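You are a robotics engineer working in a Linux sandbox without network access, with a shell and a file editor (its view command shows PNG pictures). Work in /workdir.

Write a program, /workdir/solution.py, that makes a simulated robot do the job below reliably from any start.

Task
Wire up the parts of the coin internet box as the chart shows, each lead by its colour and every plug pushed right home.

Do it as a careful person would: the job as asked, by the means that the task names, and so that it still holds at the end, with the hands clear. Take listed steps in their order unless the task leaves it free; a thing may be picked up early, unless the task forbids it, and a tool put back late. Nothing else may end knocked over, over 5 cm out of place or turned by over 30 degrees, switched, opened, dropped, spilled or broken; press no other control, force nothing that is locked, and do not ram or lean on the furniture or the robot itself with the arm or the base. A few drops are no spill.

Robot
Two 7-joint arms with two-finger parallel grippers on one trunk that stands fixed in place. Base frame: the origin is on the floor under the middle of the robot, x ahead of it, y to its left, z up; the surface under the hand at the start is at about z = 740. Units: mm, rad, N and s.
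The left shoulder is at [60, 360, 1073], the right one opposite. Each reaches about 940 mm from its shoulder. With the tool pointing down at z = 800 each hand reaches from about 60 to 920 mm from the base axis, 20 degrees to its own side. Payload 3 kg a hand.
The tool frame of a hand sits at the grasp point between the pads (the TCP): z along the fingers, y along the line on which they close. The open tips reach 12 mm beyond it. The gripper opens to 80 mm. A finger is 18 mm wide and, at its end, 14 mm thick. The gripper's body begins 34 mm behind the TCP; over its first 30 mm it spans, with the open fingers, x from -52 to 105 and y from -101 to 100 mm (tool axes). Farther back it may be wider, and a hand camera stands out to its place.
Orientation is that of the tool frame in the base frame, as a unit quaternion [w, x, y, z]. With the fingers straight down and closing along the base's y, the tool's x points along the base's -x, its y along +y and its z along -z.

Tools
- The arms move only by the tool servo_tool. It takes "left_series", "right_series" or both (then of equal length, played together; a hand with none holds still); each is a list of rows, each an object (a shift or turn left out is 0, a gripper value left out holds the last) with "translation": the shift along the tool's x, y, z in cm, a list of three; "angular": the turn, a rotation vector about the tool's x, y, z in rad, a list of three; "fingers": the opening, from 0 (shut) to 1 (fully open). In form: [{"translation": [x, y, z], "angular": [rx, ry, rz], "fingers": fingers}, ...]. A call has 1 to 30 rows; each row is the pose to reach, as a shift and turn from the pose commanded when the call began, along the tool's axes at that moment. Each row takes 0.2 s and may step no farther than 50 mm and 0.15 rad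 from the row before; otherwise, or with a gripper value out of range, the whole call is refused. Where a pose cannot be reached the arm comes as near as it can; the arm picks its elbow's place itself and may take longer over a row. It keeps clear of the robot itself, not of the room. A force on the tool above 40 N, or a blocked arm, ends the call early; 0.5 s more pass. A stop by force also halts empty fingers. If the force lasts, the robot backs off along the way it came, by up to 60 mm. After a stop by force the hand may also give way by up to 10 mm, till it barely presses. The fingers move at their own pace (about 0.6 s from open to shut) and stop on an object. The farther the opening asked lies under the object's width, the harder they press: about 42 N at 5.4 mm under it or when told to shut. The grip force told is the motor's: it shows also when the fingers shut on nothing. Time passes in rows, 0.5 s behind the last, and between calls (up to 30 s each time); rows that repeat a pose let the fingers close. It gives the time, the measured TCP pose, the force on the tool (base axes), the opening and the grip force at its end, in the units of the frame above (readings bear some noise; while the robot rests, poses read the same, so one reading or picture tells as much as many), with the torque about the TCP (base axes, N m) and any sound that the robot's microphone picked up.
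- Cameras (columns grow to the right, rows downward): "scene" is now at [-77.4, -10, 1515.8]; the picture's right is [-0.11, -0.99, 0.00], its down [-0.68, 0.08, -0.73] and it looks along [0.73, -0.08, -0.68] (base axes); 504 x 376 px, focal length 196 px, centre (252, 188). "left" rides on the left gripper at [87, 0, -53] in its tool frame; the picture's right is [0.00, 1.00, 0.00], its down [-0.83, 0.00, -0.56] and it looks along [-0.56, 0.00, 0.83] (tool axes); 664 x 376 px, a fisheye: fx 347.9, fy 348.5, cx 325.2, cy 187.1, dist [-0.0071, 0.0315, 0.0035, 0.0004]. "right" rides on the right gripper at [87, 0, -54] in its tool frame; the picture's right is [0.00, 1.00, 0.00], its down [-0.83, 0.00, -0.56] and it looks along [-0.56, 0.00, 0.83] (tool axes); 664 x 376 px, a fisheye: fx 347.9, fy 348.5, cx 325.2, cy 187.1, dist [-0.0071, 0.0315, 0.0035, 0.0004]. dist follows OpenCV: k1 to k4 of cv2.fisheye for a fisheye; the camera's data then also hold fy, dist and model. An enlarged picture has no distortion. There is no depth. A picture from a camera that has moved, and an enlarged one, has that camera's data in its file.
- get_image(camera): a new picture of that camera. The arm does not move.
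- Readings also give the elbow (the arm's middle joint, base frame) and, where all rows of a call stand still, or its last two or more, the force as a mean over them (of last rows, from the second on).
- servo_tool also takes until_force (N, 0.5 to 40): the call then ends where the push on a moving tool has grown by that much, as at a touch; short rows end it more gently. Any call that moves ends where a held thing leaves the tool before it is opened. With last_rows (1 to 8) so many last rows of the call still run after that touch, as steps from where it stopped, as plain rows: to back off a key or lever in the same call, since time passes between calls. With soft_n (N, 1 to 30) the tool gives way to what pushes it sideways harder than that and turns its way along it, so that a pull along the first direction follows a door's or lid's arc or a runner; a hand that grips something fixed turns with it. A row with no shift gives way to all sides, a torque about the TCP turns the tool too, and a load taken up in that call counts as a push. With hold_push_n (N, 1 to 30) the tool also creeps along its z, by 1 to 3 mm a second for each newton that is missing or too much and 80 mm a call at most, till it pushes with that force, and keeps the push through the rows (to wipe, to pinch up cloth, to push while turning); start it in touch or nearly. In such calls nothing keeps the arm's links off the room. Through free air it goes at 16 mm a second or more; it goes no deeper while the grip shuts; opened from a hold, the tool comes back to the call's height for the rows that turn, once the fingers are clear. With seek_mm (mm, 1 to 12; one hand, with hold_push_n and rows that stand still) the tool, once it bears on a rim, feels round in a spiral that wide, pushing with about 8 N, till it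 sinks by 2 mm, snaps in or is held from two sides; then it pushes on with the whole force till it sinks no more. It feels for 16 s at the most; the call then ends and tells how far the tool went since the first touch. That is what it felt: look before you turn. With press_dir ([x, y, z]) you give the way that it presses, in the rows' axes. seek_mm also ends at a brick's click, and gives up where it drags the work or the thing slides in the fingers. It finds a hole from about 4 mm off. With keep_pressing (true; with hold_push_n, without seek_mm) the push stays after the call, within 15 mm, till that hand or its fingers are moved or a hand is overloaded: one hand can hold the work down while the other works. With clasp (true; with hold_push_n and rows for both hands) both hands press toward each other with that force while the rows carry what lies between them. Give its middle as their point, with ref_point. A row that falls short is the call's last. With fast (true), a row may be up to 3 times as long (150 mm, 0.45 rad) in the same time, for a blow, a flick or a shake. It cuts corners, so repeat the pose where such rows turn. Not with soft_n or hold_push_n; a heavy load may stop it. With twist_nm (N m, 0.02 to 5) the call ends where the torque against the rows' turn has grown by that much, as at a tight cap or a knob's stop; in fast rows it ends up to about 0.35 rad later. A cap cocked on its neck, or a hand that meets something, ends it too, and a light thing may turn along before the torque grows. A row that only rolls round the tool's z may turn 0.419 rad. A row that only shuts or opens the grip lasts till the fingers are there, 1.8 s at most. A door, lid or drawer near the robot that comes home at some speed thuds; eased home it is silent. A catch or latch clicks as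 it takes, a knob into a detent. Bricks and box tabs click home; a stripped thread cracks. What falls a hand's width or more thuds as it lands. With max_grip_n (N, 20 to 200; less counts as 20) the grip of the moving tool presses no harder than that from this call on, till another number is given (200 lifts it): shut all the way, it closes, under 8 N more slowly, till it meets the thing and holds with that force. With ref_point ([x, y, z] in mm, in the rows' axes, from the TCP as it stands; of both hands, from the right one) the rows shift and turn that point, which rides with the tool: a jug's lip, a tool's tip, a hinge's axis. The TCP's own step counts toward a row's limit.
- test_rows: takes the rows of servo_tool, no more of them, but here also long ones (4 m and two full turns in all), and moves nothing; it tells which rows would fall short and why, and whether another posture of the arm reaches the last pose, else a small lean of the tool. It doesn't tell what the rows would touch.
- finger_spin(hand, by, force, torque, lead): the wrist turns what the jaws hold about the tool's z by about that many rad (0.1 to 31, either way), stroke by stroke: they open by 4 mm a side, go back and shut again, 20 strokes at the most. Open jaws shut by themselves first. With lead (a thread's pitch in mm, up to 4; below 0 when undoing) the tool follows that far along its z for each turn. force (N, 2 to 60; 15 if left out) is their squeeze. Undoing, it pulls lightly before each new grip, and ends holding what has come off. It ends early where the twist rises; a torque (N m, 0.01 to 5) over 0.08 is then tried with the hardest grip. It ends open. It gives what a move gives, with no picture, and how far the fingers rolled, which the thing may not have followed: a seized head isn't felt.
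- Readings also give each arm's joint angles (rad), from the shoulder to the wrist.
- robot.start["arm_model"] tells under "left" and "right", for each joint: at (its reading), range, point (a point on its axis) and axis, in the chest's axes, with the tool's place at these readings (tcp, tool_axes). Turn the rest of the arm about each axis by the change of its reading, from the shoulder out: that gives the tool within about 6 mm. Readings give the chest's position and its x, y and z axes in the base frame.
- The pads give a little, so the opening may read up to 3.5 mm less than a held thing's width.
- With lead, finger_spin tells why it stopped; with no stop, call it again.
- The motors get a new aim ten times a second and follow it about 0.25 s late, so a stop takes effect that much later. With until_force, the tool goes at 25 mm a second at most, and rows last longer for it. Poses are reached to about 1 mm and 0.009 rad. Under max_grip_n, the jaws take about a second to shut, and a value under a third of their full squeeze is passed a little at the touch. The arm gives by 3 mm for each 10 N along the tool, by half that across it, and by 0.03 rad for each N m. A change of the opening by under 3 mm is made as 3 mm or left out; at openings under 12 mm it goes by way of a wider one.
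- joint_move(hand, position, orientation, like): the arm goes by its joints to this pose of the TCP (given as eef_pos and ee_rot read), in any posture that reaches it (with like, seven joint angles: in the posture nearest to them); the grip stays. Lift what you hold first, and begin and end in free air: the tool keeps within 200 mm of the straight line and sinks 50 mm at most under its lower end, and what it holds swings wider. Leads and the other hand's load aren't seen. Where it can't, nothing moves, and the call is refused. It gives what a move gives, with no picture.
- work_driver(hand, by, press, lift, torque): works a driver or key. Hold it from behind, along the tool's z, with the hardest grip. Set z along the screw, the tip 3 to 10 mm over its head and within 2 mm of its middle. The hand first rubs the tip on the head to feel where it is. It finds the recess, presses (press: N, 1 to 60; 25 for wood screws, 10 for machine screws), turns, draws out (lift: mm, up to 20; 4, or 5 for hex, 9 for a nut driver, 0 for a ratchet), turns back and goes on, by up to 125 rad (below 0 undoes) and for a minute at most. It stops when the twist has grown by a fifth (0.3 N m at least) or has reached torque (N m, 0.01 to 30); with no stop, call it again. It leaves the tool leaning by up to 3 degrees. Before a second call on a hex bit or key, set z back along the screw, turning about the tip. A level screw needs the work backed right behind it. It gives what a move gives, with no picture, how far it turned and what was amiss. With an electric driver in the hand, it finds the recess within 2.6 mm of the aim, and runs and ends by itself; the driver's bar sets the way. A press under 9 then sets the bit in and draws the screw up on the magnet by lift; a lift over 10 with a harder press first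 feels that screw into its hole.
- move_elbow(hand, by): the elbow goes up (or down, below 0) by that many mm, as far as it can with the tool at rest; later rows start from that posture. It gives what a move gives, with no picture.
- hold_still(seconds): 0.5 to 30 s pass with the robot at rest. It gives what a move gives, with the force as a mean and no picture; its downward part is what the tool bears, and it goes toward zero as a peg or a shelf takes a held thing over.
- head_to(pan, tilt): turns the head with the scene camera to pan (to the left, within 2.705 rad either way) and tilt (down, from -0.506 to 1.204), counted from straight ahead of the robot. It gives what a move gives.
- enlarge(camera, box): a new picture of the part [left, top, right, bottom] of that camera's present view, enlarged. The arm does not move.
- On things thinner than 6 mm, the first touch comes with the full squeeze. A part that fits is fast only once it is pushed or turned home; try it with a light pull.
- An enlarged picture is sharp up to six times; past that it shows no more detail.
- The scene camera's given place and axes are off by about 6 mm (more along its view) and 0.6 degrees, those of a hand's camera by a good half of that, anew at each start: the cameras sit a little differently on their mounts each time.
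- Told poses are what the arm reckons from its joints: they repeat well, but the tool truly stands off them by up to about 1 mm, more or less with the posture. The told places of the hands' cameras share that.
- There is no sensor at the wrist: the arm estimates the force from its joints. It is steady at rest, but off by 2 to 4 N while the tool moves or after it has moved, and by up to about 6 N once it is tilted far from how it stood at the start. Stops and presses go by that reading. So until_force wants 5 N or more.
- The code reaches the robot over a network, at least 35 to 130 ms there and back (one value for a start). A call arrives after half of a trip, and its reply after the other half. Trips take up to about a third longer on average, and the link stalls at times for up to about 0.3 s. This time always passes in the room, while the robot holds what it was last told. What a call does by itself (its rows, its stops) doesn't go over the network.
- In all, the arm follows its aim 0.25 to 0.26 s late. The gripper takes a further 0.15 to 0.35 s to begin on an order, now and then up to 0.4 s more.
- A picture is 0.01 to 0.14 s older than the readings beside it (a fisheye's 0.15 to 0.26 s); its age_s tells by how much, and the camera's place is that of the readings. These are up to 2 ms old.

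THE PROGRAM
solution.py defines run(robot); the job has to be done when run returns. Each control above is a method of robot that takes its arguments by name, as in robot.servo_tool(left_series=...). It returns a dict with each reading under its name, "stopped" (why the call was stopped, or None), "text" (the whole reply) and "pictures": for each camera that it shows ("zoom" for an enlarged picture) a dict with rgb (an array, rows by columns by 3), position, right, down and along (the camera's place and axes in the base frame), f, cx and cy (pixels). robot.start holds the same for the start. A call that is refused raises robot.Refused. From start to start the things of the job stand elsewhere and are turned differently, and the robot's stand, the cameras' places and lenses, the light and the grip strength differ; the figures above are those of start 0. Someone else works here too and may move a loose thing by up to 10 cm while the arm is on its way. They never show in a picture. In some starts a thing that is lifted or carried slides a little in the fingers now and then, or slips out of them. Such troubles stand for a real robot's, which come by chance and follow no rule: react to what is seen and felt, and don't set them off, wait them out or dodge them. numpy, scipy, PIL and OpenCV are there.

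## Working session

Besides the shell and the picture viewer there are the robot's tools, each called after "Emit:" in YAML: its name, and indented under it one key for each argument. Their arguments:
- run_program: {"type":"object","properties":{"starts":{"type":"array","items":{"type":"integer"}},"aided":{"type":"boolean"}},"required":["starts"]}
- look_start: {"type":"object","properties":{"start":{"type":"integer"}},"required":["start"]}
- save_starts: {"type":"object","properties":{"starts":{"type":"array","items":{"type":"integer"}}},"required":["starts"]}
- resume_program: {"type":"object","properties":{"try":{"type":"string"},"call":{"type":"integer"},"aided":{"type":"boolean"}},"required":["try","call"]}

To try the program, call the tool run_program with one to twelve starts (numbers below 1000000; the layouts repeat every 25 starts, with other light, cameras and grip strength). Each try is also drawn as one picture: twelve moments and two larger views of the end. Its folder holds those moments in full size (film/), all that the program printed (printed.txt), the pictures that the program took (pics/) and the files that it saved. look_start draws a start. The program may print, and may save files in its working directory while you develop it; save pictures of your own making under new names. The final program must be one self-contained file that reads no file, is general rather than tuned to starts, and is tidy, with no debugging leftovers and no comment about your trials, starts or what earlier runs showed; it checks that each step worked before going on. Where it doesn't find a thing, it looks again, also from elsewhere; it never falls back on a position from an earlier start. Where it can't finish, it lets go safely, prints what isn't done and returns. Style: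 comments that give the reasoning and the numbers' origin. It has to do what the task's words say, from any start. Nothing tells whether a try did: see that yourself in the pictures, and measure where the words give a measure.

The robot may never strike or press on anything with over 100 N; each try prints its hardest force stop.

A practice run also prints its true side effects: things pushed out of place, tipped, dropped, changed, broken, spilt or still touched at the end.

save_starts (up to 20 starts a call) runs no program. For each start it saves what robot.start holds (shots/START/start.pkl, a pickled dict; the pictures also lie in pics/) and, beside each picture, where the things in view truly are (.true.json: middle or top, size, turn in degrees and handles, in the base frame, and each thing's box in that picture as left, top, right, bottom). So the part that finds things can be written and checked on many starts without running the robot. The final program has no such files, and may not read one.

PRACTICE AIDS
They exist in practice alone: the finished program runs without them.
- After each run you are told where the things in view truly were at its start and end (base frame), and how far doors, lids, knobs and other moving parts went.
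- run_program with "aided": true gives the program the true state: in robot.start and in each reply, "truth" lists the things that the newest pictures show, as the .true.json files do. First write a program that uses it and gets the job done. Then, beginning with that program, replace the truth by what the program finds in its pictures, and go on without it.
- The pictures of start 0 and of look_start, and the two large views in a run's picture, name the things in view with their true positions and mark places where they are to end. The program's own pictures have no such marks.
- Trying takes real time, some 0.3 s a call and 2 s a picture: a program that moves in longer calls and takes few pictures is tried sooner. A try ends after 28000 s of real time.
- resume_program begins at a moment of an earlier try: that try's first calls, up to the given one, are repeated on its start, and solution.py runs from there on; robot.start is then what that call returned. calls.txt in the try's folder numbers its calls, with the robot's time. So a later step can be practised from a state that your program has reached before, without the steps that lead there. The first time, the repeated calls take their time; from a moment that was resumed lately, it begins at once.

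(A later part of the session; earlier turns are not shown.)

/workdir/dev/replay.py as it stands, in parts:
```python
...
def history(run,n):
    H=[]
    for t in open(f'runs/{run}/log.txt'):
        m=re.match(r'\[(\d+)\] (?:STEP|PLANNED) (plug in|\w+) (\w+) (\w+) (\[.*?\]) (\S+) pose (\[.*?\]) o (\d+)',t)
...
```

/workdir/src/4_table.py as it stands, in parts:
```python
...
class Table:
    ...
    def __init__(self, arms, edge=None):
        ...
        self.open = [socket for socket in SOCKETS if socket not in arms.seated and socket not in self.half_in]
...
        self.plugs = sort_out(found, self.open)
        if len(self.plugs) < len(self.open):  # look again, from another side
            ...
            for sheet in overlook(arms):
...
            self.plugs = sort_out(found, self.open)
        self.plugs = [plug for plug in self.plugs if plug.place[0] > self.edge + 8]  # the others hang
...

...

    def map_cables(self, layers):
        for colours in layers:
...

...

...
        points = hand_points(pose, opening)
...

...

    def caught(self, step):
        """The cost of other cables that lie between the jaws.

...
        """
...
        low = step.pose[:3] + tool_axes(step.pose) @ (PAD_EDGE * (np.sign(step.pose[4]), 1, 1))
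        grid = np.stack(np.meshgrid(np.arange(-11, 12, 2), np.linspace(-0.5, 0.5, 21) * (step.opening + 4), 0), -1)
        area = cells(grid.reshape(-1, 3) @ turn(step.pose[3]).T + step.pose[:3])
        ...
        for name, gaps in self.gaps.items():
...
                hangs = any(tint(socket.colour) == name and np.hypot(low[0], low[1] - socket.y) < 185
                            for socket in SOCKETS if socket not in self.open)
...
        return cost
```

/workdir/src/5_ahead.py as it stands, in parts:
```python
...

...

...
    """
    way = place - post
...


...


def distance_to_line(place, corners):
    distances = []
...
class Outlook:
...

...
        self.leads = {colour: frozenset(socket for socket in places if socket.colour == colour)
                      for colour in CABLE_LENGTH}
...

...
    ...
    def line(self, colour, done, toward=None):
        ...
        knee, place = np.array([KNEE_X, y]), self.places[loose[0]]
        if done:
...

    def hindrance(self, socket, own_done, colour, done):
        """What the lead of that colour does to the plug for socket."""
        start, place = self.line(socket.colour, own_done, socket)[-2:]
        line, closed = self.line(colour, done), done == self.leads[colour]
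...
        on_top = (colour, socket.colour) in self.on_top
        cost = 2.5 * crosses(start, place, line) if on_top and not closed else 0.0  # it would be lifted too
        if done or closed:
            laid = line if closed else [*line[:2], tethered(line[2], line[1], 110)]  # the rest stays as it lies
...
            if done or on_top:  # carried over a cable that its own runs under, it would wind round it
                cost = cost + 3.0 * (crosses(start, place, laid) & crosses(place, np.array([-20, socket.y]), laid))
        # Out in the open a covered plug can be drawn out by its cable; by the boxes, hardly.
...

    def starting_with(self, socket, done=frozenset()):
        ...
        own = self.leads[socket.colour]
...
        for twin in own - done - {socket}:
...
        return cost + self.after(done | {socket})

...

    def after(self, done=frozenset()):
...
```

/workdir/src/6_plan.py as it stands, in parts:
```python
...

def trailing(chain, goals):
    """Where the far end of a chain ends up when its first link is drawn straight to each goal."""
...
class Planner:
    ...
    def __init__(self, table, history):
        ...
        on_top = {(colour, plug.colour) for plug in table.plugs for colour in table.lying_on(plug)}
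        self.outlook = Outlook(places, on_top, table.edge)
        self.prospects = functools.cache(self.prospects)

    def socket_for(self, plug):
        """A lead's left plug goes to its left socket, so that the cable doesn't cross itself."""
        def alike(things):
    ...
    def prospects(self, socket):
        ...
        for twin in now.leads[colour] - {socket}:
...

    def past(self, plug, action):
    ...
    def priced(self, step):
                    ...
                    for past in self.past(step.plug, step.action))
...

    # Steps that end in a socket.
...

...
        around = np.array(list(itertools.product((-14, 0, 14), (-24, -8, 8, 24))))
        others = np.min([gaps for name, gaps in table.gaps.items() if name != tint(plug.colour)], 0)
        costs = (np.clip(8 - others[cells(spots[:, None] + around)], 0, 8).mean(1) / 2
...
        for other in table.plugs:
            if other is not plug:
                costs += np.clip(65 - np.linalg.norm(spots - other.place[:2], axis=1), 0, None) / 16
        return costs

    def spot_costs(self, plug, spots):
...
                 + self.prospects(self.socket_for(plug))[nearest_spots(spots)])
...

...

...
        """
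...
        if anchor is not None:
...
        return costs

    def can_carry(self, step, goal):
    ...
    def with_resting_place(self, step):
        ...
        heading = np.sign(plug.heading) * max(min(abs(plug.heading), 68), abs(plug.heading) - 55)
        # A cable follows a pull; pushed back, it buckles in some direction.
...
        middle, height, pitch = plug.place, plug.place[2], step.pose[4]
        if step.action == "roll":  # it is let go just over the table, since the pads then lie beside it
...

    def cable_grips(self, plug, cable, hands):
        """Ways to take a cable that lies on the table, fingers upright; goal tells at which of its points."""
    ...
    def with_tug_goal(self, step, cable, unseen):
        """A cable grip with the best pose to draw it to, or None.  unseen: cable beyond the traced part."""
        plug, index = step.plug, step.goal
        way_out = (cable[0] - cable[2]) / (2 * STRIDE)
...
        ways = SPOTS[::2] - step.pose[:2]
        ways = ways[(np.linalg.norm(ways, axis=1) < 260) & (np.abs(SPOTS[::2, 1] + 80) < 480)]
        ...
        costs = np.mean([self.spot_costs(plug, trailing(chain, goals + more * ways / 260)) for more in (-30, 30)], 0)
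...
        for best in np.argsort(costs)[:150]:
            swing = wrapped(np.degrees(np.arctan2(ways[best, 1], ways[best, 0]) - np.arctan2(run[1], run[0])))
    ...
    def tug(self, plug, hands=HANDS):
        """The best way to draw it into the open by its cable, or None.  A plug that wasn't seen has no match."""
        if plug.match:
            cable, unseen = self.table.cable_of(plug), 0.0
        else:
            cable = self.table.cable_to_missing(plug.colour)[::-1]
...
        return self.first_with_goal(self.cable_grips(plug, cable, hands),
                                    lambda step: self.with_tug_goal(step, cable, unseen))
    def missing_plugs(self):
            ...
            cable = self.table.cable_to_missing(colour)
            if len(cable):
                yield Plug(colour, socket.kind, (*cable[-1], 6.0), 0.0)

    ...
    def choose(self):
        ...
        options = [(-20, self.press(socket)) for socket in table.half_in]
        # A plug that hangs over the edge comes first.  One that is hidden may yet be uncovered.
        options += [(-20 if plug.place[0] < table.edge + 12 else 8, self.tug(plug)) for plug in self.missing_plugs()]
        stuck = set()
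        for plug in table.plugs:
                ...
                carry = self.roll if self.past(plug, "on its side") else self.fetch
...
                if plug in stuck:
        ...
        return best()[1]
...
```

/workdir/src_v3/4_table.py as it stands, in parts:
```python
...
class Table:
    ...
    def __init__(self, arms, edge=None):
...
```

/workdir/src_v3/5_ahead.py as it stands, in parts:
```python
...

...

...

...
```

View /workdir/dev/t.png

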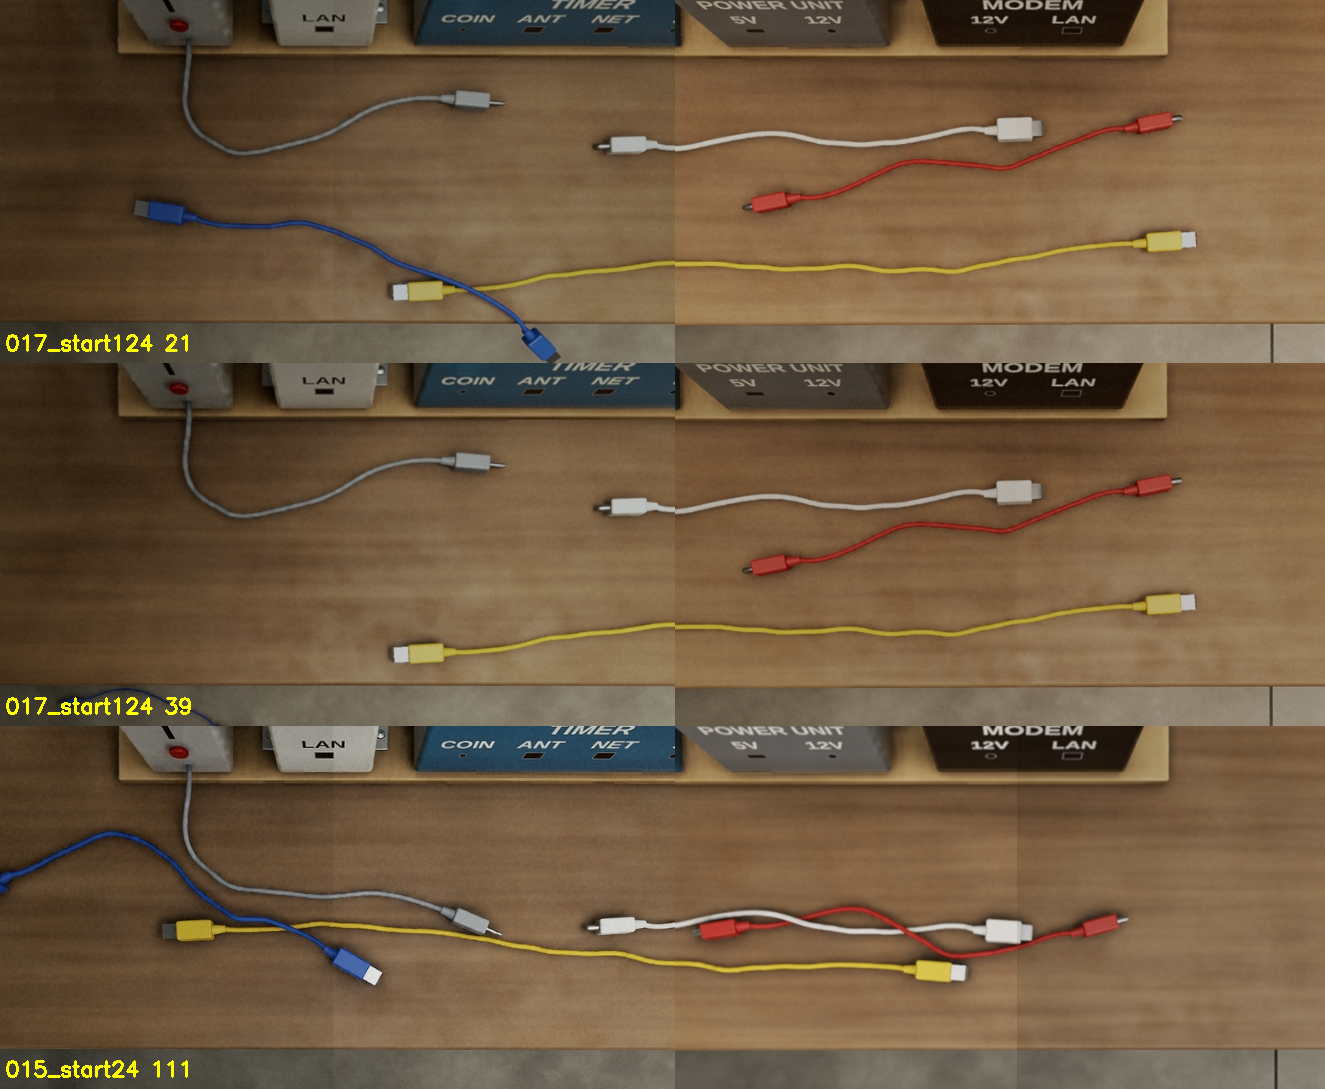

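```bash
cd /workdir; python3 - <<'E'
def edit(p,*pairs):
    s=open(p).read()
    for a,b in pairs:
        assert s.count(a)==1,(p,s.count(a),a[:60])
        s=s.replace(a,b)
    open(p,'w').write(s)
edit('src/5_ahead.py',
('''def distance_to_line(''','''def shoved(place, post, length, slack):
    """Where a lead's loose end comes to lie with that length of cable between it and post.

    A taut cable draws it along.  One that gets more slack than it had is stiff enough
    to shove it aside, by about 0.6 of the gain and by 80 at most.
    """
    way = place - post
    shove = np.clip(0.6 * (length - np.linalg.norm(way, axis=-1) - slack), 0, 80) * np.sign(way[..., 1])
    return tethered(place, post, length) + shove[..., None] * (0, 1)


def span_of(colour):
    """How far apart the middles of a lead's plugs can be."""
    return CABLE_LENGTH[colour] + 2 * (HALF_BODY + RELIEF)


def distance_to_line('''),
('''    def __init__(self, places, on_top):
        self.places, self.on_top = places, on_top
''','''    def __init__(self, places, on_top, edge):
        self.places, self.on_top, self.edge = places, on_top, edge
'''),
('''        self.hindrance, self.after = functools.cache(self.hindrance), functools.cache(self.after)
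''','''        self.hindrance, self.after = functools.cache(self.hindrance), functools.cache(self.after)

    def slack(self, colour):
        """Of a lead that has both ends loose."""
        one, twin = self.leads[colour]
        return span_of(colour) - np.linalg.norm(self.places[one] - self.places[twin], axis=-1)
'''),
('''        # From the cone of a seated plug to the knee is 87, and from a cone to its plug's middle 24.
        return [np.array([0, y]), knee, tethered(place, knee, CABLE_LENGTH[colour] - 63) if done else place]
''','''        if done:
            place = shoved(place, knee, span_of(colour) - (HOME_X - KNEE_X), self.slack(colour))
        return [np.array([0, y]), knee, place]
'''),
('''        """What the lead of that colour does to the plug for socket."""
        start, place = self.line(socket.colour, own_done, socket)[-2:]
        line, closed = self.line(colour, done), done == self.leads[colour]
        on_top = (colour, socket.colour) in self.on_top
        cost = 2.5 * crosses(start, place, line) if on_top and not closed else 0.0  # it would be lifted too
        if done or closed:
            laid = line if closed else [*line[:2], tethered(line[2], line[1], 110)]  # the rest stays as it lies
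            covered = np.maximum(np.clip(2 - distance_to_line(place, laid) / 20, 0, 1), closed & in_loop(colour, place))
            # Out in the open a covered plug can be drawn out by its cable; by the boxes, hardly.
            cost = cost + covered * np.where(near_boxes(place), 11.0, 6.0)
            if done or on_top:  # carried over a cable that its own runs under, it would wind round it
                cost = cost + 3.0 * (crosses(start, place, laid) & crosses(place, np.array([-20, socket.y]), laid))
        return cost
''','''        """What the lead of that colour does to the plug for socket."""
        start, place = self.line(socket.colour, own_done, socket)[-2:]
        line, closed = self.line(colour, done), done == self.leads[colour]
        # The fingers that fetch a plug from by the boxes reach 50 to each side of it.
        covered = sum(near_boxes(place) * np.clip(3.3 - np.abs(place[..., 1] - end.y) / 20, 0, 1)
                      for end in SOCKETS if end.colour == colour and end not in self.leads[colour] - done)
        if colour == socket.colour:
            return 11.0 * covered
        on_top = (colour, socket.colour) in self.on_top
        cost = 2.5 * crosses(start, place, line) if on_top and not closed else 0.0  # it would be lifted too
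        if done or closed:
            laid = line if closed else [*line[:2], tethered(line[2], line[1], 110)]  # the rest stays as it lies
            covered = covered + np.clip(2 - distance_to_line(place, laid) / 20, 0, 1) + closed * in_loop(colour, place)
            if done or on_top:  # carried over a cable that its own runs under, it would wind round it
                cost = cost + 3.0 * (crosses(start, place, laid) & crosses(place, np.array([-20, socket.y]), laid))
        # Out in the open a covered plug can be drawn out by its cable; by the boxes, hardly.
        return cost + np.minimum(covered, 1) * np.where(near_boxes(place), 11.0, 6.0)
'''),
('''        cost = sum(self.hindrance(socket, done & own, colour, done & lead)
                   for colour, lead in self.leads.items() if colour != socket.colour)
        for twin in own - done - {socket}:
            # A twin that is dragged along may end anywhere.  And a twist in the cable
            # can roll the last plug over, which does no harm if that is the round one.
            dragged = self.line(socket.colour, frozenset([socket]))[-1] - self.places[twin]
            cost = cost + np.linalg.norm(dragged, axis=-1) / 120 + 4.0 * (twin.kind == USB)
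        return cost + self.after(done | {socket})
''','''        cost = sum(self.hindrance(socket, done & own, colour, done & lead) for colour, lead in self.leads.items())
        for twin in own - done - {socket}:
            cost = cost + self.upset(socket, twin)
        return cost + self.after(done | {socket})

    def upset(self, socket, twin):
        """What plugging in a lead's first end does to its twin."""
        _, knee, end = self.line(socket.colour, frozenset([socket]))
        place = self.places[twin]
        moved, before, after = (np.linalg.norm(way, axis=-1) for way in (end - place, place - knee, end - knee))
        # Moved, it may end anywhere, and shoved along the table's edge it may fall.  A twist in
        # the cable can roll it over, which does no harm if it is the round one.
        falls = np.clip((after - before) / 40, 0, 1) * np.clip((self.edge + 48 - place[..., 0]) / 5, 0, 4)
        return moved / 120 + falls + 4.0 * (twin.kind == USB)
'''),
('''        self.hindrance, self.after = functools.cache(self.hindrance), functools.cache(self.after)
''','''        self.hindrance, self.upset, self.after = map(functools.cache, (self.hindrance, self.upset, self.after))
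'''))
edit('src/4_table.py',
('''        found = [plug for colours in layers for plug in find_plugs(self.without_plugged(colours), self.open)]
''','''        found = [plug for colours in layers for plug in self.candidates(colours)]
'''),
('''                found += find_plugs(self.without_plugged(Colours(sheet, self.edge)), self.open)
''','''                found += self.candidates(Colours(sheet, self.edge))
'''),
('''    def map_cables(self, layers):''','''    def candidates(self, colours):
        """The likely plugs in one sheet, but for those that their cables wouldn't reach."""
        plugs = find_plugs(self.without_plugged(colours), self.open)
        return [plug for plug in plugs if self.anchor(plug.colour) is None
                or np.linalg.norm(plug.place - self.anchor(plug.colour)) < CABLE_LENGTH[plug.colour] + 45]

    def map_cables(self, layers):'''),
('''    def caught(self, step):
        """The cost of other cables that lie between the jaws.

        The pads pass over one that lies flat, but would pinch one that is raised:
        one that runs over the plug, or hangs from a socket near by.
        """
''','''    def closed(self):
        """The colours of the leads that are in at both ends."""
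        return set(CABLE_LENGTH) - {socket.colour for socket in self.open}

    def overhang(self, pose, opening):
        """The cost of coming down on, or in between, cables that hang in the air from their sockets."""
        points = hand_points(pose, opening)
        low = points[(points[:, 2] < SOCKET_Z) & (points[:, 0] > -90), 1]
        lands = any((np.abs(low - socket.y) < 4).any() for socket in SOCKETS if socket not in self.open)
        return 9.0 * lands + 6.0 * any(in_loop(colour, pose) for colour in self.closed())

    def hurdles(self, start, goals):
        """The cost of hanging cables that a hand would meet, low over the table, on its way to each goal."""
        lines = [loop_of(colour) for colour in self.closed() - {"yellow"}]
        lines += [np.array([(0, socket.y), (-105, socket.y)]) for socket in SOCKETS if socket not in self.open]
        return 6.0 * (sum(crosses(start, goals, line) for line in lines) > 0)

    def caught(self, step):
        """The cost of other cables that lie between the jaws.

        The pads pass over one that lies flat, but would pinch and kink one that is raised:
        one that hangs from a socket near by, or runs over the plug or the start of its cable.
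        """
        plug = step.plug
        neck = cells(plug.place - np.outer(np.arange(20, 51, 2), turn(plug.heading)[:, 0]))
'''),
('''        low = step.pose[:3] + tool_axes(step.pose) @ (PAD_EDGE * (np.sign(step.pose[4]), 1, 1))
''','''        low = step.pose[:3] + tool_axes(step.pose) @ (PAD_EDGE * (np.sign(step.pose[4]), 1, 1))
'''),
('''            if gaps[area].min() < 1 and (name != tint(step.plug.colour) or step.action == "plug in"):
''','''            foreign = name != tint(plug.colour)
            if gaps[area].min() < 1 and (foreign or step.action == "plug in"):
'''),
('''                cost += 12.0 if hangs or step.plug.covered > 0.04 else 4.0 if low[2] < 4.2 else 0.5
''','''                on_neck = foreign and step.action != "tug" and gaps[neck].min() < 5.5
                cost += 12.0 if hangs or plug.covered > 0.04 else 8.0 if on_neck else 4.0 if low[2] < 4.2 else 0.5
'''))
edit('src/6_plan.py',
("Outlook(places, on_top)\n","Outlook(places, on_top, table.edge)\n"),
('''            places[twin] = tethered(places[twin], SPOTS, CABLE_LENGTH[colour] + 2 * (HALF_BODY + RELIEF))
        return Outlook(places, now.on_top | {(colour, other) for other in CABLE_LENGTH}).after() - now.after()
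''','''            places[twin] = shoved(places[twin], SPOTS, span_of(colour), now.slack(colour))
        on_top = now.on_top | {(colour, other) for other in CABLE_LENGTH}
        return Outlook(places, on_top, now.edge).after() - now.after()
'''),
('''        return step._replace(cost=step.cost + tries + self.table.caught(step)
                             + self.table.clutter(step.pose, step.opening))
''','''        cables = self.table.clutter(step.pose, step.opening) + self.table.overhang(step.pose, step.opening)
        return step._replace(cost=step.cost + tries + cables + self.table.caught(step))
'''),
('''    def spot_costs(self, plug, spots):
        """How bad each spot is for that plug: it should be bare, well on the table, and ease what is to come."""
        table = self.table
        around = np.array(list(itertools.product((-14, 0, 14), (-24, -8, 8, 24))))
        others = np.min([gaps for name, gaps in table.gaps.items() if name != tint(plug.colour)], 0)
        costs = (np.clip(8 - others[cells(spots[:, None] + around)], 0, 8).mean(1) / 2
                 + np.clip(table.edge + 55 - spots[:, 0], 0, None) / 25
                 + np.clip(spots[:, 0] - OPEN_X + 8, 0, 30) / 30
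                 + self.prospects(self.socket_for(plug))[nearest_spots(spots)])
        for other in table.plugs:
            if other is not plug:
                costs += np.clip(65 - np.linalg.norm(spots - other.place[:2], axis=1), 0, None) / 16
        costs[(spots[:, 0] < table.edge + 28) | (np.linalg.norm(spots - plug.place[:2], axis=1) < 25)] = np.inf
        return costs
''','''    def mess(self, plug, spots):
        """How bad each spot is to lie on: it should be bare, away from other plugs and well on the table."""
        table, brink = self.table, self.table.edge - spots[:, 0]
        around = np.array(list(itertools.product((-14, 0, 14), (-24, -8, 8, 24))))
        others = np.min([gaps for name, gaps in table.gaps.items() if name != tint(plug.colour)], 0)
        costs = (np.clip(8 - others[cells(spots[:, None] + around)], 0, 8).mean(1) / 2
                 + np.clip(brink + 55, 0, None) / 25 + np.clip(brink + 30, 0, None) / 5)
        for other in table.plugs:
            if other is not plug:
                costs += np.clip(65 - np.linalg.norm(spots - other.place[:2], axis=1), 0, None) / 16
        return costs

    def spot_costs(self, plug, spots):
        """How bad each spot is as a new place for that plug, which should also ease what is to come."""
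        costs = (self.mess(plug, spots) + np.clip(spots[:, 0] - OPEN_X + 8, 0, 30) / 30
                 + self.prospects(self.socket_for(plug))[nearest_spots(spots)])
        return np.where(np.linalg.norm(spots - plug.place[:2], axis=1) < 25, np.inf, costs)

    def carry_costs(self, plug, start, goals, length):
        """What it does to the rest if a point of that plug's lead is carried from start to each goal.

        length is the cable between that point and the middle of the lead's other plug.
        """
        table, anchor = self.table, self.table.anchor(plug.colour)
        costs = np.linalg.norm(goals - start, axis=1) / 150 + table.hurdles(start, goals)
        end = start if anchor is None else np.array([KNEE_X, anchor[1]])
        for twin in table.plugs:
            if twin.colour == plug.colour and twin is not plug:
                place = twin.place[:2]
                end = shoved(place, goals, length, length - np.linalg.norm(place - start))
                costs += np.clip(np.linalg.norm(end - place, axis=1) / 40, 0, 1) * self.mess(twin, end)
        for other in table.plugs:  # the cable should not be laid over them
            if other.colour != plug.colour:
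                costs += np.clip(4 - distance_to_line(other.place[:2], [goals, tethered(end, goals, 250)]) / 7, 0, 2.5)
        if anchor is not None:
            reach = np.hypot(np.linalg.norm(goals - anchor[:2], axis=1), anchor[2])
            costs[reach > length - HALF_BODY - RELIEF - 25] = np.inf
        return costs
'''),
('''    def too_far(self, colour, places, length):
        """Whether that much cable is too short to reach from the lead's fixed end to each place."""
        anchor = self.table.anchor(colour)
        return anchor is not None and np.hypot(np.linalg.norm(places - anchor[:2], axis=1), anchor[2]) > length - 25

''',''),
('''        ways = SPOTS - plug.place[:2]
        # A cable follows a pull; pushed back, it buckles in some direction.
        pushed = np.clip(-ways @ turn(plug.heading)[:2, 0] - 30, 0, None)
        costs = self.spot_costs(plug, SPOTS) + np.linalg.norm(ways, axis=1) / 150 + pushed / 40
        backs = SPOTS - (HALF_BODY + RELIEF) * turn(heading)[:2, 0]
        costs[near_boxes(SPOTS) | self.too_far(plug.colour, backs, CABLE_LENGTH[plug.colour])] = np.inf
''','''        # A cable follows a pull; pushed back, it buckles in some direction.
        pushed = np.clip((plug.place[:2] - SPOTS) @ turn(plug.heading)[:2, 0] - 30, 0, None)
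        back, backs = (places - (HALF_BODY + RELIEF) * turn(facing)[:2, 0]
                       for places, facing in ((plug.place[:2], plug.heading), (SPOTS, heading)))
        costs = (self.spot_costs(plug, SPOTS) + pushed / 40
                 + self.carry_costs(plug, back, backs, span_of(plug.colour) - HALF_BODY - RELIEF))
        costs[near_boxes(SPOTS) | (SPOTS[:, 0] < self.table.edge + 28)] = np.inf
'''),
('''        chain = [*cable[index::-4], cable[0] + way_out * (unseen + HALF_BODY + RELIEF)]
''','''        beyond = np.linspace(0, unseen + HALF_BODY + RELIEF, int(unseen / 24) + 2)[1:]
        chain = [*cable[index::-4], *(cable[0] + np.outer(beyond, way_out))]
'''),
('''        costs += np.linalg.norm(ways, axis=1) / 150
        length = CABLE_LENGTH[plug.colour] - index * STRIDE - unseen
        costs[(goals[:, 0] < self.table.edge + 25) | self.too_far(plug.colour, goals, length)] = np.inf
        run = cable[index + 2] - cable[index - 2]
''','''        length = span_of(plug.colour) - index * STRIDE - beyond[-1]
        run = (cable[index + 2] - cable[index - 2]) / (4 * STRIDE)
        # The rest of the cable is pushed back meanwhile, and buckles in some direction.
        costs += self.carry_costs(plug, step.pose[:2], goals, length) + np.clip(ways @ run - 60, 0, None) / 40
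        costs[goals[:, 0] < self.table.edge + 25] = np.inf
'''),
("unseen = np.clip(CABLE_LENGTH[plug.colour] - len(cable) * STRIDE, 10, 120)","unseen = max(CABLE_LENGTH[plug.colour] - len(cable) * STRIDE, 10)"),
('''                options.append((rank + 8 * plug.covered, carry(plug)))
                if plug in stuck:
''','''                step = carry(plug)
                if step and (plug in stuck or step.cost < -1):  # unless it has to be, only for a real gain
                    options.append((rank + 8 * plug.covered, step))
                if plug in stuck:
'''))
E
python3 dev/replay.py -v 017s124:23 2>&1 | tail -12; cat dev/t_plan2.py
```

```text
017s124:23 tug blue right [-220, 21] c5.1 [-163, 132, 13, 58, 0] o24 [-56, -36, 16, 8, 0] 3s out 17.9
    b(-130,306|80|1.1) g(-40,64|-95|0.8) r(-58,-482|-79|0.9) r(-122,-178|101|0.9) wU(-64,-371|-88|1.1) w(-76,-64|91|0.9) y(-154,-489|-85|0.9) y(-193,99|92|1.1)
      yellow TIMER NET trouble 14.0 gain -0.1 plug in yellow right [-193, 99] c8.6 [-193, 95, 17, 80, 25] o37 TIMER NET
      yellow MODEM LAN trouble 13.3 gain -0.1 plug in yellow right [-154, -489] c0.0 [-154, -485, 17, -85, 25] o31 MODEM LAN
      red POWER UNIT 12V trouble 0.0 gain -6.9 plug in red right [-122, -178] c0.0 [-121, -182, 17, 101, 25] o28 POWER UNIT 12V
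      red MODEM 12V trouble 6.7 gain -6.9 NONE
      grey TIMER COIN trouble -3.5 gain -3.5 NONE
      white TIMER 5V trouble 3.9 gain -9.8 NONE
      white POWER UNIT 5V trouble -0.5 gain -10.6 NONE
      blue ANTENNA LAN trouble 0.0 gain -0.1 plug in blue left [-130, 306] c1.0 [-132, 296, 18, 80, 31] o31 ANTENNA LAN
from t_plan import *
for s in map(int,sys.argv[1:]):
    t0=time.time();T=load(s);t1=time.time();P=S.Planner(T,[]);st=P.choose()
    print(s,round(t1-t0,1),round(time.time()-t1,1),'out',round(float(P.outlook.after()),1),st.plug.colour,st.plug.place[:2].round().tolist(),show(st))
    print('    ',' '.join(f"{p.colour[0]}({p.place[0]:.0f},{p.place[1]:.0f}|{p.heading:.0f})" for p in sorted(T.plugs,key=lambda p:(p.colour,p.place[1]))))
```

```bash
cd /workdir; cat > dev/ed.py <<'E'
def edit(p,*pairs):
    s=open(p).read()
    for a,b in pairs:
        assert s.count(a)==1,(p,s.count(a),a[:60])
        s=s.replace(a,b)
    open(p,'w').write(s)
E
python3 - <<'E'
import sys;sys.path.insert(0,'dev')
from ed import edit
edit('src/6_plan.py',
('''        # The rest of the cable is pushed back meanwhile, and buckles in some direction.
        costs += self.carry_costs(plug, step.pose[:2], goals, length) + np.clip(ways @ run - 60, 0, None) / 40
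''','''        # The cable buckles on the side that it is pushed to, which had better not be the plug's.
        costs += np.maximum(-ways @ run / 15, np.clip(ways @ run - 60, 0, None) / 40)
        costs += self.carry_costs(plug, step.pose[:2], goals, length)
'''))
E
cat > dev/t.py <<'E'
from replay import *
T,P=load('017s124',23)
m=list(P.missing_plugs())[0];c=T.cable_to_missing('blue')[::-1];print(len(c)*6,c[0],c[-1])
un=max(290-len(c)*6,10)
G=sorted(map(P.priced,P.cable_grips(m,c,S.HANDS)),key=lambda s:s.cost);n=0
for g in G:
    if P.fits(g.pose,g.opening):
        r=P.with_tug_goal(g,c,un);print(round(g.cost,1),show(r));n+=1
        if n>9:break
E
python3 dev/t.py
```

```text
288 [-219.6632865    21.31821167] [-134.41755626  282.11461393]
2.1 tug blue left [-220, 21] c6.9 [-163, 132, 13, -123, 0] o24 [-160, 348, 16, -91, 0]
2.1 tug blue left [-220, 21] c6.9 [-163, 132, 13, 58, 0] o24 [-160, 348, 16, 89, 0]
2.1 NONE
2.3 tug blue left [-220, 21] c7.1 [-156, 142, 13, -119, 0] o24 [-152, 348, 16, -91, 0]
2.3 tug blue left [-220, 21] c7.1 [-156, 142, 13, 61, 0] o24 [-152, 348, 16, 89, 0]
2.4 NONE
2.5 tug blue left [-220, 21] c7.4 [-151, 153, 13, -114, 0] o24 [-168, 372, 16, -86, 0]
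2.5 tug blue left [-220, 21] c7.6 [-151, 153, 13, 66, 0] o24 [-168, 372, 16, 94, 0]
2.7 tug blue left [-220, 21] c7.6 [-147, 164, 13, -111, 0] o24 [-168, 372, 16, -84, 0]
2.7 tug blue left [-220, 21] c7.8 [-147, 164, 13, 69, 0] o24 [-168, 372, 16, 96, 0]
```

```bash
cd /workdir; python3 - <<'E'
import sys;sys.path.insert(0,'dev')
from ed import edit
edit('src/6_plan.py',
('''def trailing(chain, goals):''','''def chain_of(cable, index, unseen):
    """Links of a cable from its point at index back to its plug.  unseen: cable between the two that wasn't traced."""
    beyond = np.linspace(0, unseen + HALF_BODY + RELIEF, int(unseen / 24) + 2)[1:]
    return [*cable[index::-4], *(cable[0] + np.outer(beyond, cable[0] - cable[2]) / (2 * STRIDE))]


def trailing(chain, goals):'''),
('''        self.prospects = functools.cache(self.prospects)
''','''        self.prospects = functools.cache(self.prospects)
        self.missing = list(self.missing_plugs())
        self.hanging = [plug for plug in self.missing if plug.place[0] < table.edge + 12]
'''),
('''        for other in table.plugs:  # the cable should not be laid over them
''','''        for twin in self.hanging:
            if twin.colour == plug.colour and twin is not plug:
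                cable, unseen = self.cable_from(twin)
                end = trailing(chain_of(cable, len(cable) - 1, unseen), goals)
                costs += self.mess(twin, end)
        for other in table.plugs:  # the cable should not be laid over them
'''),
('''        """A cable grip with the best pose to draw it to, or None.  unseen: cable beyond the traced part."""
        plug, index = step.plug, step.goal
        way_out = (cable[0] - cable[2]) / (2 * STRIDE)
        beyond = np.linspace(0, unseen + HALF_BODY + RELIEF, int(unseen / 24) + 2)[1:]
        chain = [*cable[index::-4], *(cable[0] + np.outer(beyond, way_out))]
''','''        """A cable grip with the best pose to draw it to, or None."""
        plug, index = step.plug, step.goal
        chain = chain_of(cable, index, unseen)
'''),
("length = span_of(plug.colour) - index * STRIDE - beyond[-1]","length = CABLE_LENGTH[plug.colour] - index * STRIDE - unseen + HALF_BODY + RELIEF"),
('''        """The best way to draw it into the open by its cable, or None.  A plug that wasn't seen has no match."""
        if plug.match:
            cable, unseen = self.table.cable_of(plug), 0.0
        else:
            cable = self.table.cable_to_missing(plug.colour)[::-1]
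            unseen = max(CABLE_LENGTH[plug.colour] - len(cable) * STRIDE, 10)
''','''        """The best way to draw it into the open by its cable, or None."""
        cable, unseen = self.cable_from(plug)
'''),
('''    def cable_grips(self''','''    def cable_from(self, plug):
        """Its cable as traced, and how much of it is unseen before that.  A plug that wasn't found has no match."""
        if plug.match:
            return self.table.cable_of(plug), 0.0
        cable = self.table.cable_to_missing(plug.colour)[::-1]
        return cable, max(CABLE_LENGTH[plug.colour] - len(cable) * STRIDE, 10)

    def cable_grips(self'''),
("            if len(cable):\n","            if len(cable) > 2:\n"),
('''        # A plug that hangs over the edge comes first.  One that is hidden may yet be uncovered.
        options += [(-20 if plug.place[0] < table.edge + 12 else 8, self.tug(plug)) for plug in self.missing_plugs()]
''','''        # A plug that hangs over the edge comes first: it is drawn up by its cable, or better
        # by its lead's other plug.  One that is hidden may yet be uncovered.
        options += [(-20 if plug in self.hanging else 8, self.tug(plug)) for plug in self.missing]
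        options += [(-24, self.fetch(twin)) for plug in self.hanging for twin in table.plugs if twin.colour == plug.colour]
'''))
E
python3 dev/replay.py 017s124:23 015s24:23; dev/steps.sh 017_start108; python3 dev/t_plan2.py 0 1 2 3 2>&1 | tail
```

```text
017s124:23 fetch blue left [-130, 306] c6.2 [-131, 306, 23, -10, 25] o64 [-120, 408, 23, -22, 25] 3s out 17.9
015s24:23 fetch blue left [-132, 305] c6.2 [-132, 305, 23, -11, 25] o64 [-160, 432, 23, -22, 25] 3s out 17.9
[24] fetch white right [-70,-394] -88 pose [-71,-395,23,2,25] o 64 c -7.2 [-184,-636,23,22,25]
[44] plug in yellow right [-188,174] 90 pose [-188,170,17,90,25] o 31 c 0 TIMER NET
[67] fetch red right [-41,-125] 92 pose [-41,-125,23,2,25] o 64 c -3.1 [-120,-108,23,-22,25]
[85] plug in red right [-119,-110] 76 pose [-120,-113,17,76,25] o 28 c 0 POWER UNIT 12V
[111] plug in white right [-185,-641] -77 pose [-186,-637,17,-77,25] o 33 c 0 POWER UNIT 5V
[135] plug in blue left [-123,329] 86 pose [-123,319,18,86,31] o 31 c 1 ANTENNA LAN
[158] fetch grey left [-49,17] -88 pose [-49,17,23,-5,25] o 64 c -4.6 [-144,47,23,15,25]
[162] Setback: the fingers landed on something by the grey lead
[172] fetch grey right [-50,18] -88 pose [-51,18,24,2,29] o 64 c -2.9 [-145,47,24,22,29]
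[175] Setback: an arm fell short
[176] Setback: an arm fell short
[186] plug in white right [-158,-305] -53 pose [-162,-300,20,-53,28] o 20 c 1.6 TIMER 5V
[201] Setback: stopped in row 2 (right hand): asked
[211] plug in red right [-52,-412] -36 pose [-55,-410,17,-24,25] o 34 c 0.5 MODEM 12V
[235] tug blue left [-145,-28] -64 pose [-163,9,13,-64,0] o 24 c 0.6 [-160,60,16,-94,0]
[253] fetch blue left [-161,18] -60 pose [-161,18,23,30,25] o 64 c 0.2 [-136,12,23,30,25]
[271] fetch blue left [-136,8] -54 pose [-136,8,23,43,25] o 64 c 0.8 [-137,36,23,43,25]
[289] fetch blue left [-137,34] -47 pose [-137,33,23,43,25] o 64 c 0.3 [-160,24,23,43,25]
[307] fetch grey right [-50,18] -88 pose [-50,17,23,-5,25] o 64 c 2.3 [-152,83,23,15,25]
[311] Setback: the fingers landed on something by the grey lead
[324] fetch blue right [-166,15] -61 pose [-167,15,23,29,25] o 64 c 2.2 [-152,36,23,29,25]
[342] fetch blue right [-146,30] -49 pose [-146,30,23,41,25] o 64 c 2.3 [-128,48,23,41,25]
[360] fetch blue left [-123,42] -39 pose [-123,42,23,51,25] o 64 c 0.3 [-144,60,23,51,25]
[378] fetch blue left [-157,44] -55 pose [-158,44,23,35,25] o 64 c 0.3 [-136,60,23,35,25]
[396] fetch grey left [-49,18] -87 pose [-50,18,24,-4,29] o 64 c 5.3 [-145,107,24,15,29]
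[400] Setback: the fingers landed on something by the grey lead
[410] plug in blue left [-148,40] -51 pose [-151,43,17,-51,25] o 31 c 0 TIMER ANT
[435] fetch grey right [-49,18] -89 pose [-51,17,24,-6,29] o 64 c 10.1 [-185,83,24,15,29]
[439] Setback: the fingers landed on something by the grey lead
[452] fetch grey left [-49,18] -87 pose [-52,17,24,-177,-33] o 64 c 12.3 [-187,83,24,-158,-33]
[454] Setback: the left hand's way is not clear
[462] fetch grey left [-49,18] -88 pose [-51,18,24,2,33] o 64 c 14.1 [-186,83,24,22,33]
[464] Setback: the left hand's way is not clear
[472] fetch grey right [-49,18] -88 pose [-52,18,24,182,-33] o 64 c 19.2 [-187,83,24,202,-33]
[473] Setback: the grey lead is out of the right arm's reach
[481] fetch grey right [-50,18] -88 pose [-52,18,24,2,33] o 64 c 23.1 [-186,83,24,22,33]
[484] Setback: an arm fell short
[485] Setback: an arm fell short
[495] fetch grey left [-49,18] -88 pose [-51,18,24,-5,33] o 64 c 25.6 [-186,83,24,15,33]
[499] Setback: the fingers landed on something by the grey lead
[509] fetch grey left [-49,18] -87 pose [-52,17,24,-184,-33] o 64 c 24.7 [-187,83,24,-165,-33]
[510] Setback: the grey lead is out of the left arm's reach
[518] fetch grey right [-49,18] -88 pose [-52,18,24,175,-33] o 64 c 26.7 [-187,83,24,195,-33]
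[519] Setback: the grey lead is out of the right arm's reach
[527] fetch grey right [-49,17] -88 pose [-51,17,24,-5,33] o 64 c 30.7 [-186,83,24,15,33]
[531] Setback: the fingers landed on something by the grey lead
[544] fetch grey left [-49,18] -88 pose [-55,18,24,-178,-36] o 64 c 32.7 [-189,82,24,-158,-36]
[548] Setback: the fingers landed on something by the grey lead
[558] fetch grey right [-50,17] -88 pose [-55,17,24,182,-36] o 64 c 34.7 [-189,82,24,202,-36]
[559] Setback: the grey lead is out of the right arm's reach
[567] fetch grey left [-49,18] -88 pose [-49,17,23,-12,25] o 64 c 37.3 [-184,83,23,8,25]
[571] Setback: the fingers landed on something by the grey lead
[581] fetch grey left [-50,18] -88 pose [-55,18,24,-185,-36] o 64 c 41.2 [-189,82,24,-165,-36]
[582] Setback: the grey lead is out of the left arm's reach
[590] fetch grey right [-49,18] -89 pose [-55,17,24,174,-36] o 64 c 43.1 [-189,82,24,195,-36]
[591] Setback: the grey lead is out of the right arm's reach
[599] fetch grey right [-50,18] -88 pose [-50,17,23,-12,25] o 64 c 45.3 [-184,83,23,8,25]
[603] Setback: the fingers landed on something by the grey lead
[613] fetch grey left [-49,18] -87 pose [-51,17,24,-11,29] o 64 c 47.7 [-185,83,24,8,29]
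[617] Setback: the fingers landed on something by the grey lead
[627] fetch grey right [-50,18] -89 pose [-51,17,24,-13,29] o 64 c 51.5 [-185,83,24,8,29]
[631] Setback: the fingers landed on something by the grey lead
[641] fetch grey left [-49,18] -87 pose [-55,17,24,3,35] o 64 c 53.9 [-189,82,24,22,35]
[645] Setback: the fingers landed on something by the grey lead
[655] fetch grey left [-49,18] -87 pose [-52,17,24,-191,-33] o 64 c 56 [-187,83,24,-172,-33]
[656] Setback: the grey lead is out of the left arm's reach
[664] fetch grey right [-50,18] -88 pose [-53,17,24,168,-33] o 64 c 57.9 [-187,83,24,188,-33]
[665] Setback: the grey lead is out of the right arm's reach
[673] fetch grey left [-49,18] -87 pose [-49,17,23,-4,25] o 64 c 61.9 [-184,83,23,15,25]
[677] Setback: the fingers landed on something by the grey lead
[687] fetch grey right [-49,18] -89 pose [-51,18,24,1,29] o 64 c 63.6 [-185,83,24,22,29]
[690] Setback: an arm fell short
[691] Setback: an arm fell short
[701] fetch grey left [-49,18] -87 pose [-52,18,24,-177,-33] o 64 c 66.3 [-187,83,24,-158,-33]
[703] Setback: the left hand's way is not clear
[711] fetch grey right [-50,17] -88 pose [-52,17,24,182,-33] o 64 c 68.2 [-187,83,24,202,-33]
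[712] Setback: the grey lead is out of the right arm's reach
[720] fetch grey right [-49,18] -89 pose [-50,17,23,-6,25] o 64 c 71.8 [-184,83,23,15,25]
[724] Setback: the fingers landed on something by the grey lead
[737] fetch grey left [-49,18] -88 pose [-52,17,24,-12,33] o 64 c 77.1 [-186,83,24,8,33]
[741] Setback: the fingers landed on something by the grey lead
[751] fetch grey left [-50,18] -88 pose [-55,18,24,-192,-36] o 64 c 76.5 [-189,82,24,-172,-36]
[752] Setback: the grey lead is out of the left arm's reach
[760] fetch grey right [-49,18] -89 pose [-55,17,24,167,-36] o 64 c 78.4 [-189,82,24,188,-36]
[761] Setback: the grey lead is out of the right arm's reach
[769] fetch grey right [-50,18] -88 pose [-55,18,24,2,35] o 64 c 84.8 [-189,82,24,22,35]
[773] Setback: the fingers landed on something by the grey lead
0 1.9 5.2 out 26.2 red [-38.0, -216.0] ('fetch', 'right', np.float64(-8.4), [-38.0, -216.0, 23.0, -6.0, 25.0], 64, [-152.0, -252.0, 23.0, -22.0, 25.0])
     b(-106,-30|-90) b(-109,301|90) g(-42,46|-90) r(-76,-524|-98) r(-38,-216|84) w(-24,-415|-87) w(-41,-106|98) y(-175,-422|-91) y(-156,171|88)
1 1.8 5.8 out 24.6 white [-55.0, -298.0] ('fetch', 'right', np.float64(-12.4), [-55.0, -299.0, 23.0, 9.0, 25.0], 64, [-152.0, -360.0, 23.0, 22.0, 25.0])
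     b(-187,-64|-97) b(-131,261|79) g(-34,49|-95) r(-72,-534|-101) r(-18,-227|79) w(-55,-298|-81) w(-102,9|98) y(-172,-529|-90) y(-156,61|83)
2 1.8 6.6 out 24.9 red [-43.0, -497.0] ('fetch', 'right', np.float64(-7.2), [-44.0, -497.0, 23.0, -4.0, 25.0], 64, [-160.0, -636.0, 23.0, 22.0, 25.0])
     b(-124,27|-96) b(-83,356|83) g(-81,72|-94) r(-43,-497|-94) r(-13,-188|86) w(-18,-370|-73) w(-124,-77|108) y(-152,-391|-89) y(-155,200|90)
3 2.0 5.0 out 27.7 white [-66.0, -38.0] ('fetch', 'left', np.float64(-9.2), [-66.0, -38.0, 23.0, -3.0, 25.0], 64, [-176.0, 204.0, 23.0, -22.0, 25.0])
     b(-113,-44|-84) b(-152,284|97) g(-46,78|-87) r(-48,-458|-69) r(-142,-164|106) w(-77,-350|-94) w(-66,-38|87) y(-182,-439|-94) y(-142,151|85)
```

```bash
cd /workdir; cat > dev/t_all.py <<'E'
from replay import *
import traceback
for run in sys.argv[1:]:
    run=run.replace('s','_start');T=open(f'runs/{run}/log.txt').read().split('\n');out=[]
    for i,t in enumerate(T):
        m=re.match(r'\[(\d+)\] TABLE',t)
        if m and int(m[1])<330:
            old=[x for x in T[i+1:i+8] if 'STEP' in x or 'PLANNED' in x]
            try: Tb,P=load(run,int(m[1]));st=P.choose()
            except Exception: print(m[1],traceback.format_exc()[-400:]);continue
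            o=old[0].split() if old else ['']*5
            new=f"{st.action[:4]}-{st.plug.colour[0]}" if st else 'None'
            o=(o[2][:4]+'-'+(o[4] if o[2]=='plug' else o[3])[:1])
            out.append(f"{m[1]}:{new}"+(f"({st.cost:.0f})" if st and st.cost>3 else '')+('' if o==new else f"[was {o}]"))
    print(run,*out)
E
(python3 dev/t_all.py 017s108 017s122 > /tmp/a.txt 2>&1 &  python3 dev/t_all.py 017s119 017s121 > /tmp/b.txt 2>&1; wait); cat /tmp/a.txt /tmp/b.txt; ./build.sh dev
```

```text
017_start108 21:fetc-w 41:fetc-r[was plug-y] 64:fetc-g[was fetc-r] 82:fetc-g[was plug-r] 108:fetc-g[was plug-w] 132:fetc-g[was plug-b] 155:fetc-g 169:fetc-g 183:plug-w 208:plug-r 232:tug-b 250:fetc-g[was fetc-b] 268:fetc-g[was fetc-b] 286:fetc-g[was fetc-b] 304:fetc-g 321:fetc-g[was fetc-b]
017_start122 21:fetc-b[was fetc-r] 39:fetc-b[was fetc-r] 57:fetc-b 75:fetc-w 93:plug-w 116:plug-r[was plug-w] 139:plug-r 163:plug-r 187:plug-y 210:fetc-g[was plug-b] 233:fetc-b 251:fetc-g 269:plug-g 294:plug-b[was fetc-b] 310:tug-y(4)[was plug-y]
017_start119 21:fetc-y[was fetc-w] 39:fetc-y[was fetc-b] 57:fetc-y[was plug-b] 80:fetc-y[was fetc-w] 98:fetc-y 114:fetc-y[was fetc-b] 132:fetc-y[was fetc-r] 150:fetc-y[was plug-r] 175:fetc-y[was plug-r] 198:plug-w 227:fetc-y[was plug-y] 250:fetc-b[was fetc-y] 273:fetc-g 296:plug-g 324:fetc-b(6)[was plug-b]
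017_start121 21:fetc-b 41:fetc-w 59:fetc-r 77:fetc-r[was plug-r] 102:fetc-r[was plug-r] 125:fetc-w[was plug-w] 162:plug-w[was plug-y] 179:plug-w[was tug-b] 197:plug-w 218:plug-w[was fetc-b] 236:plug-g[was fetc-y] 252:plug-y[was plug-g] 289:plug-y[was tug-y] 313:plug-w[was fetc-y]
1897 solution.py
```

```bash
cd /workdir; ./build.sh dev
```

```text
1897 solution.py
```

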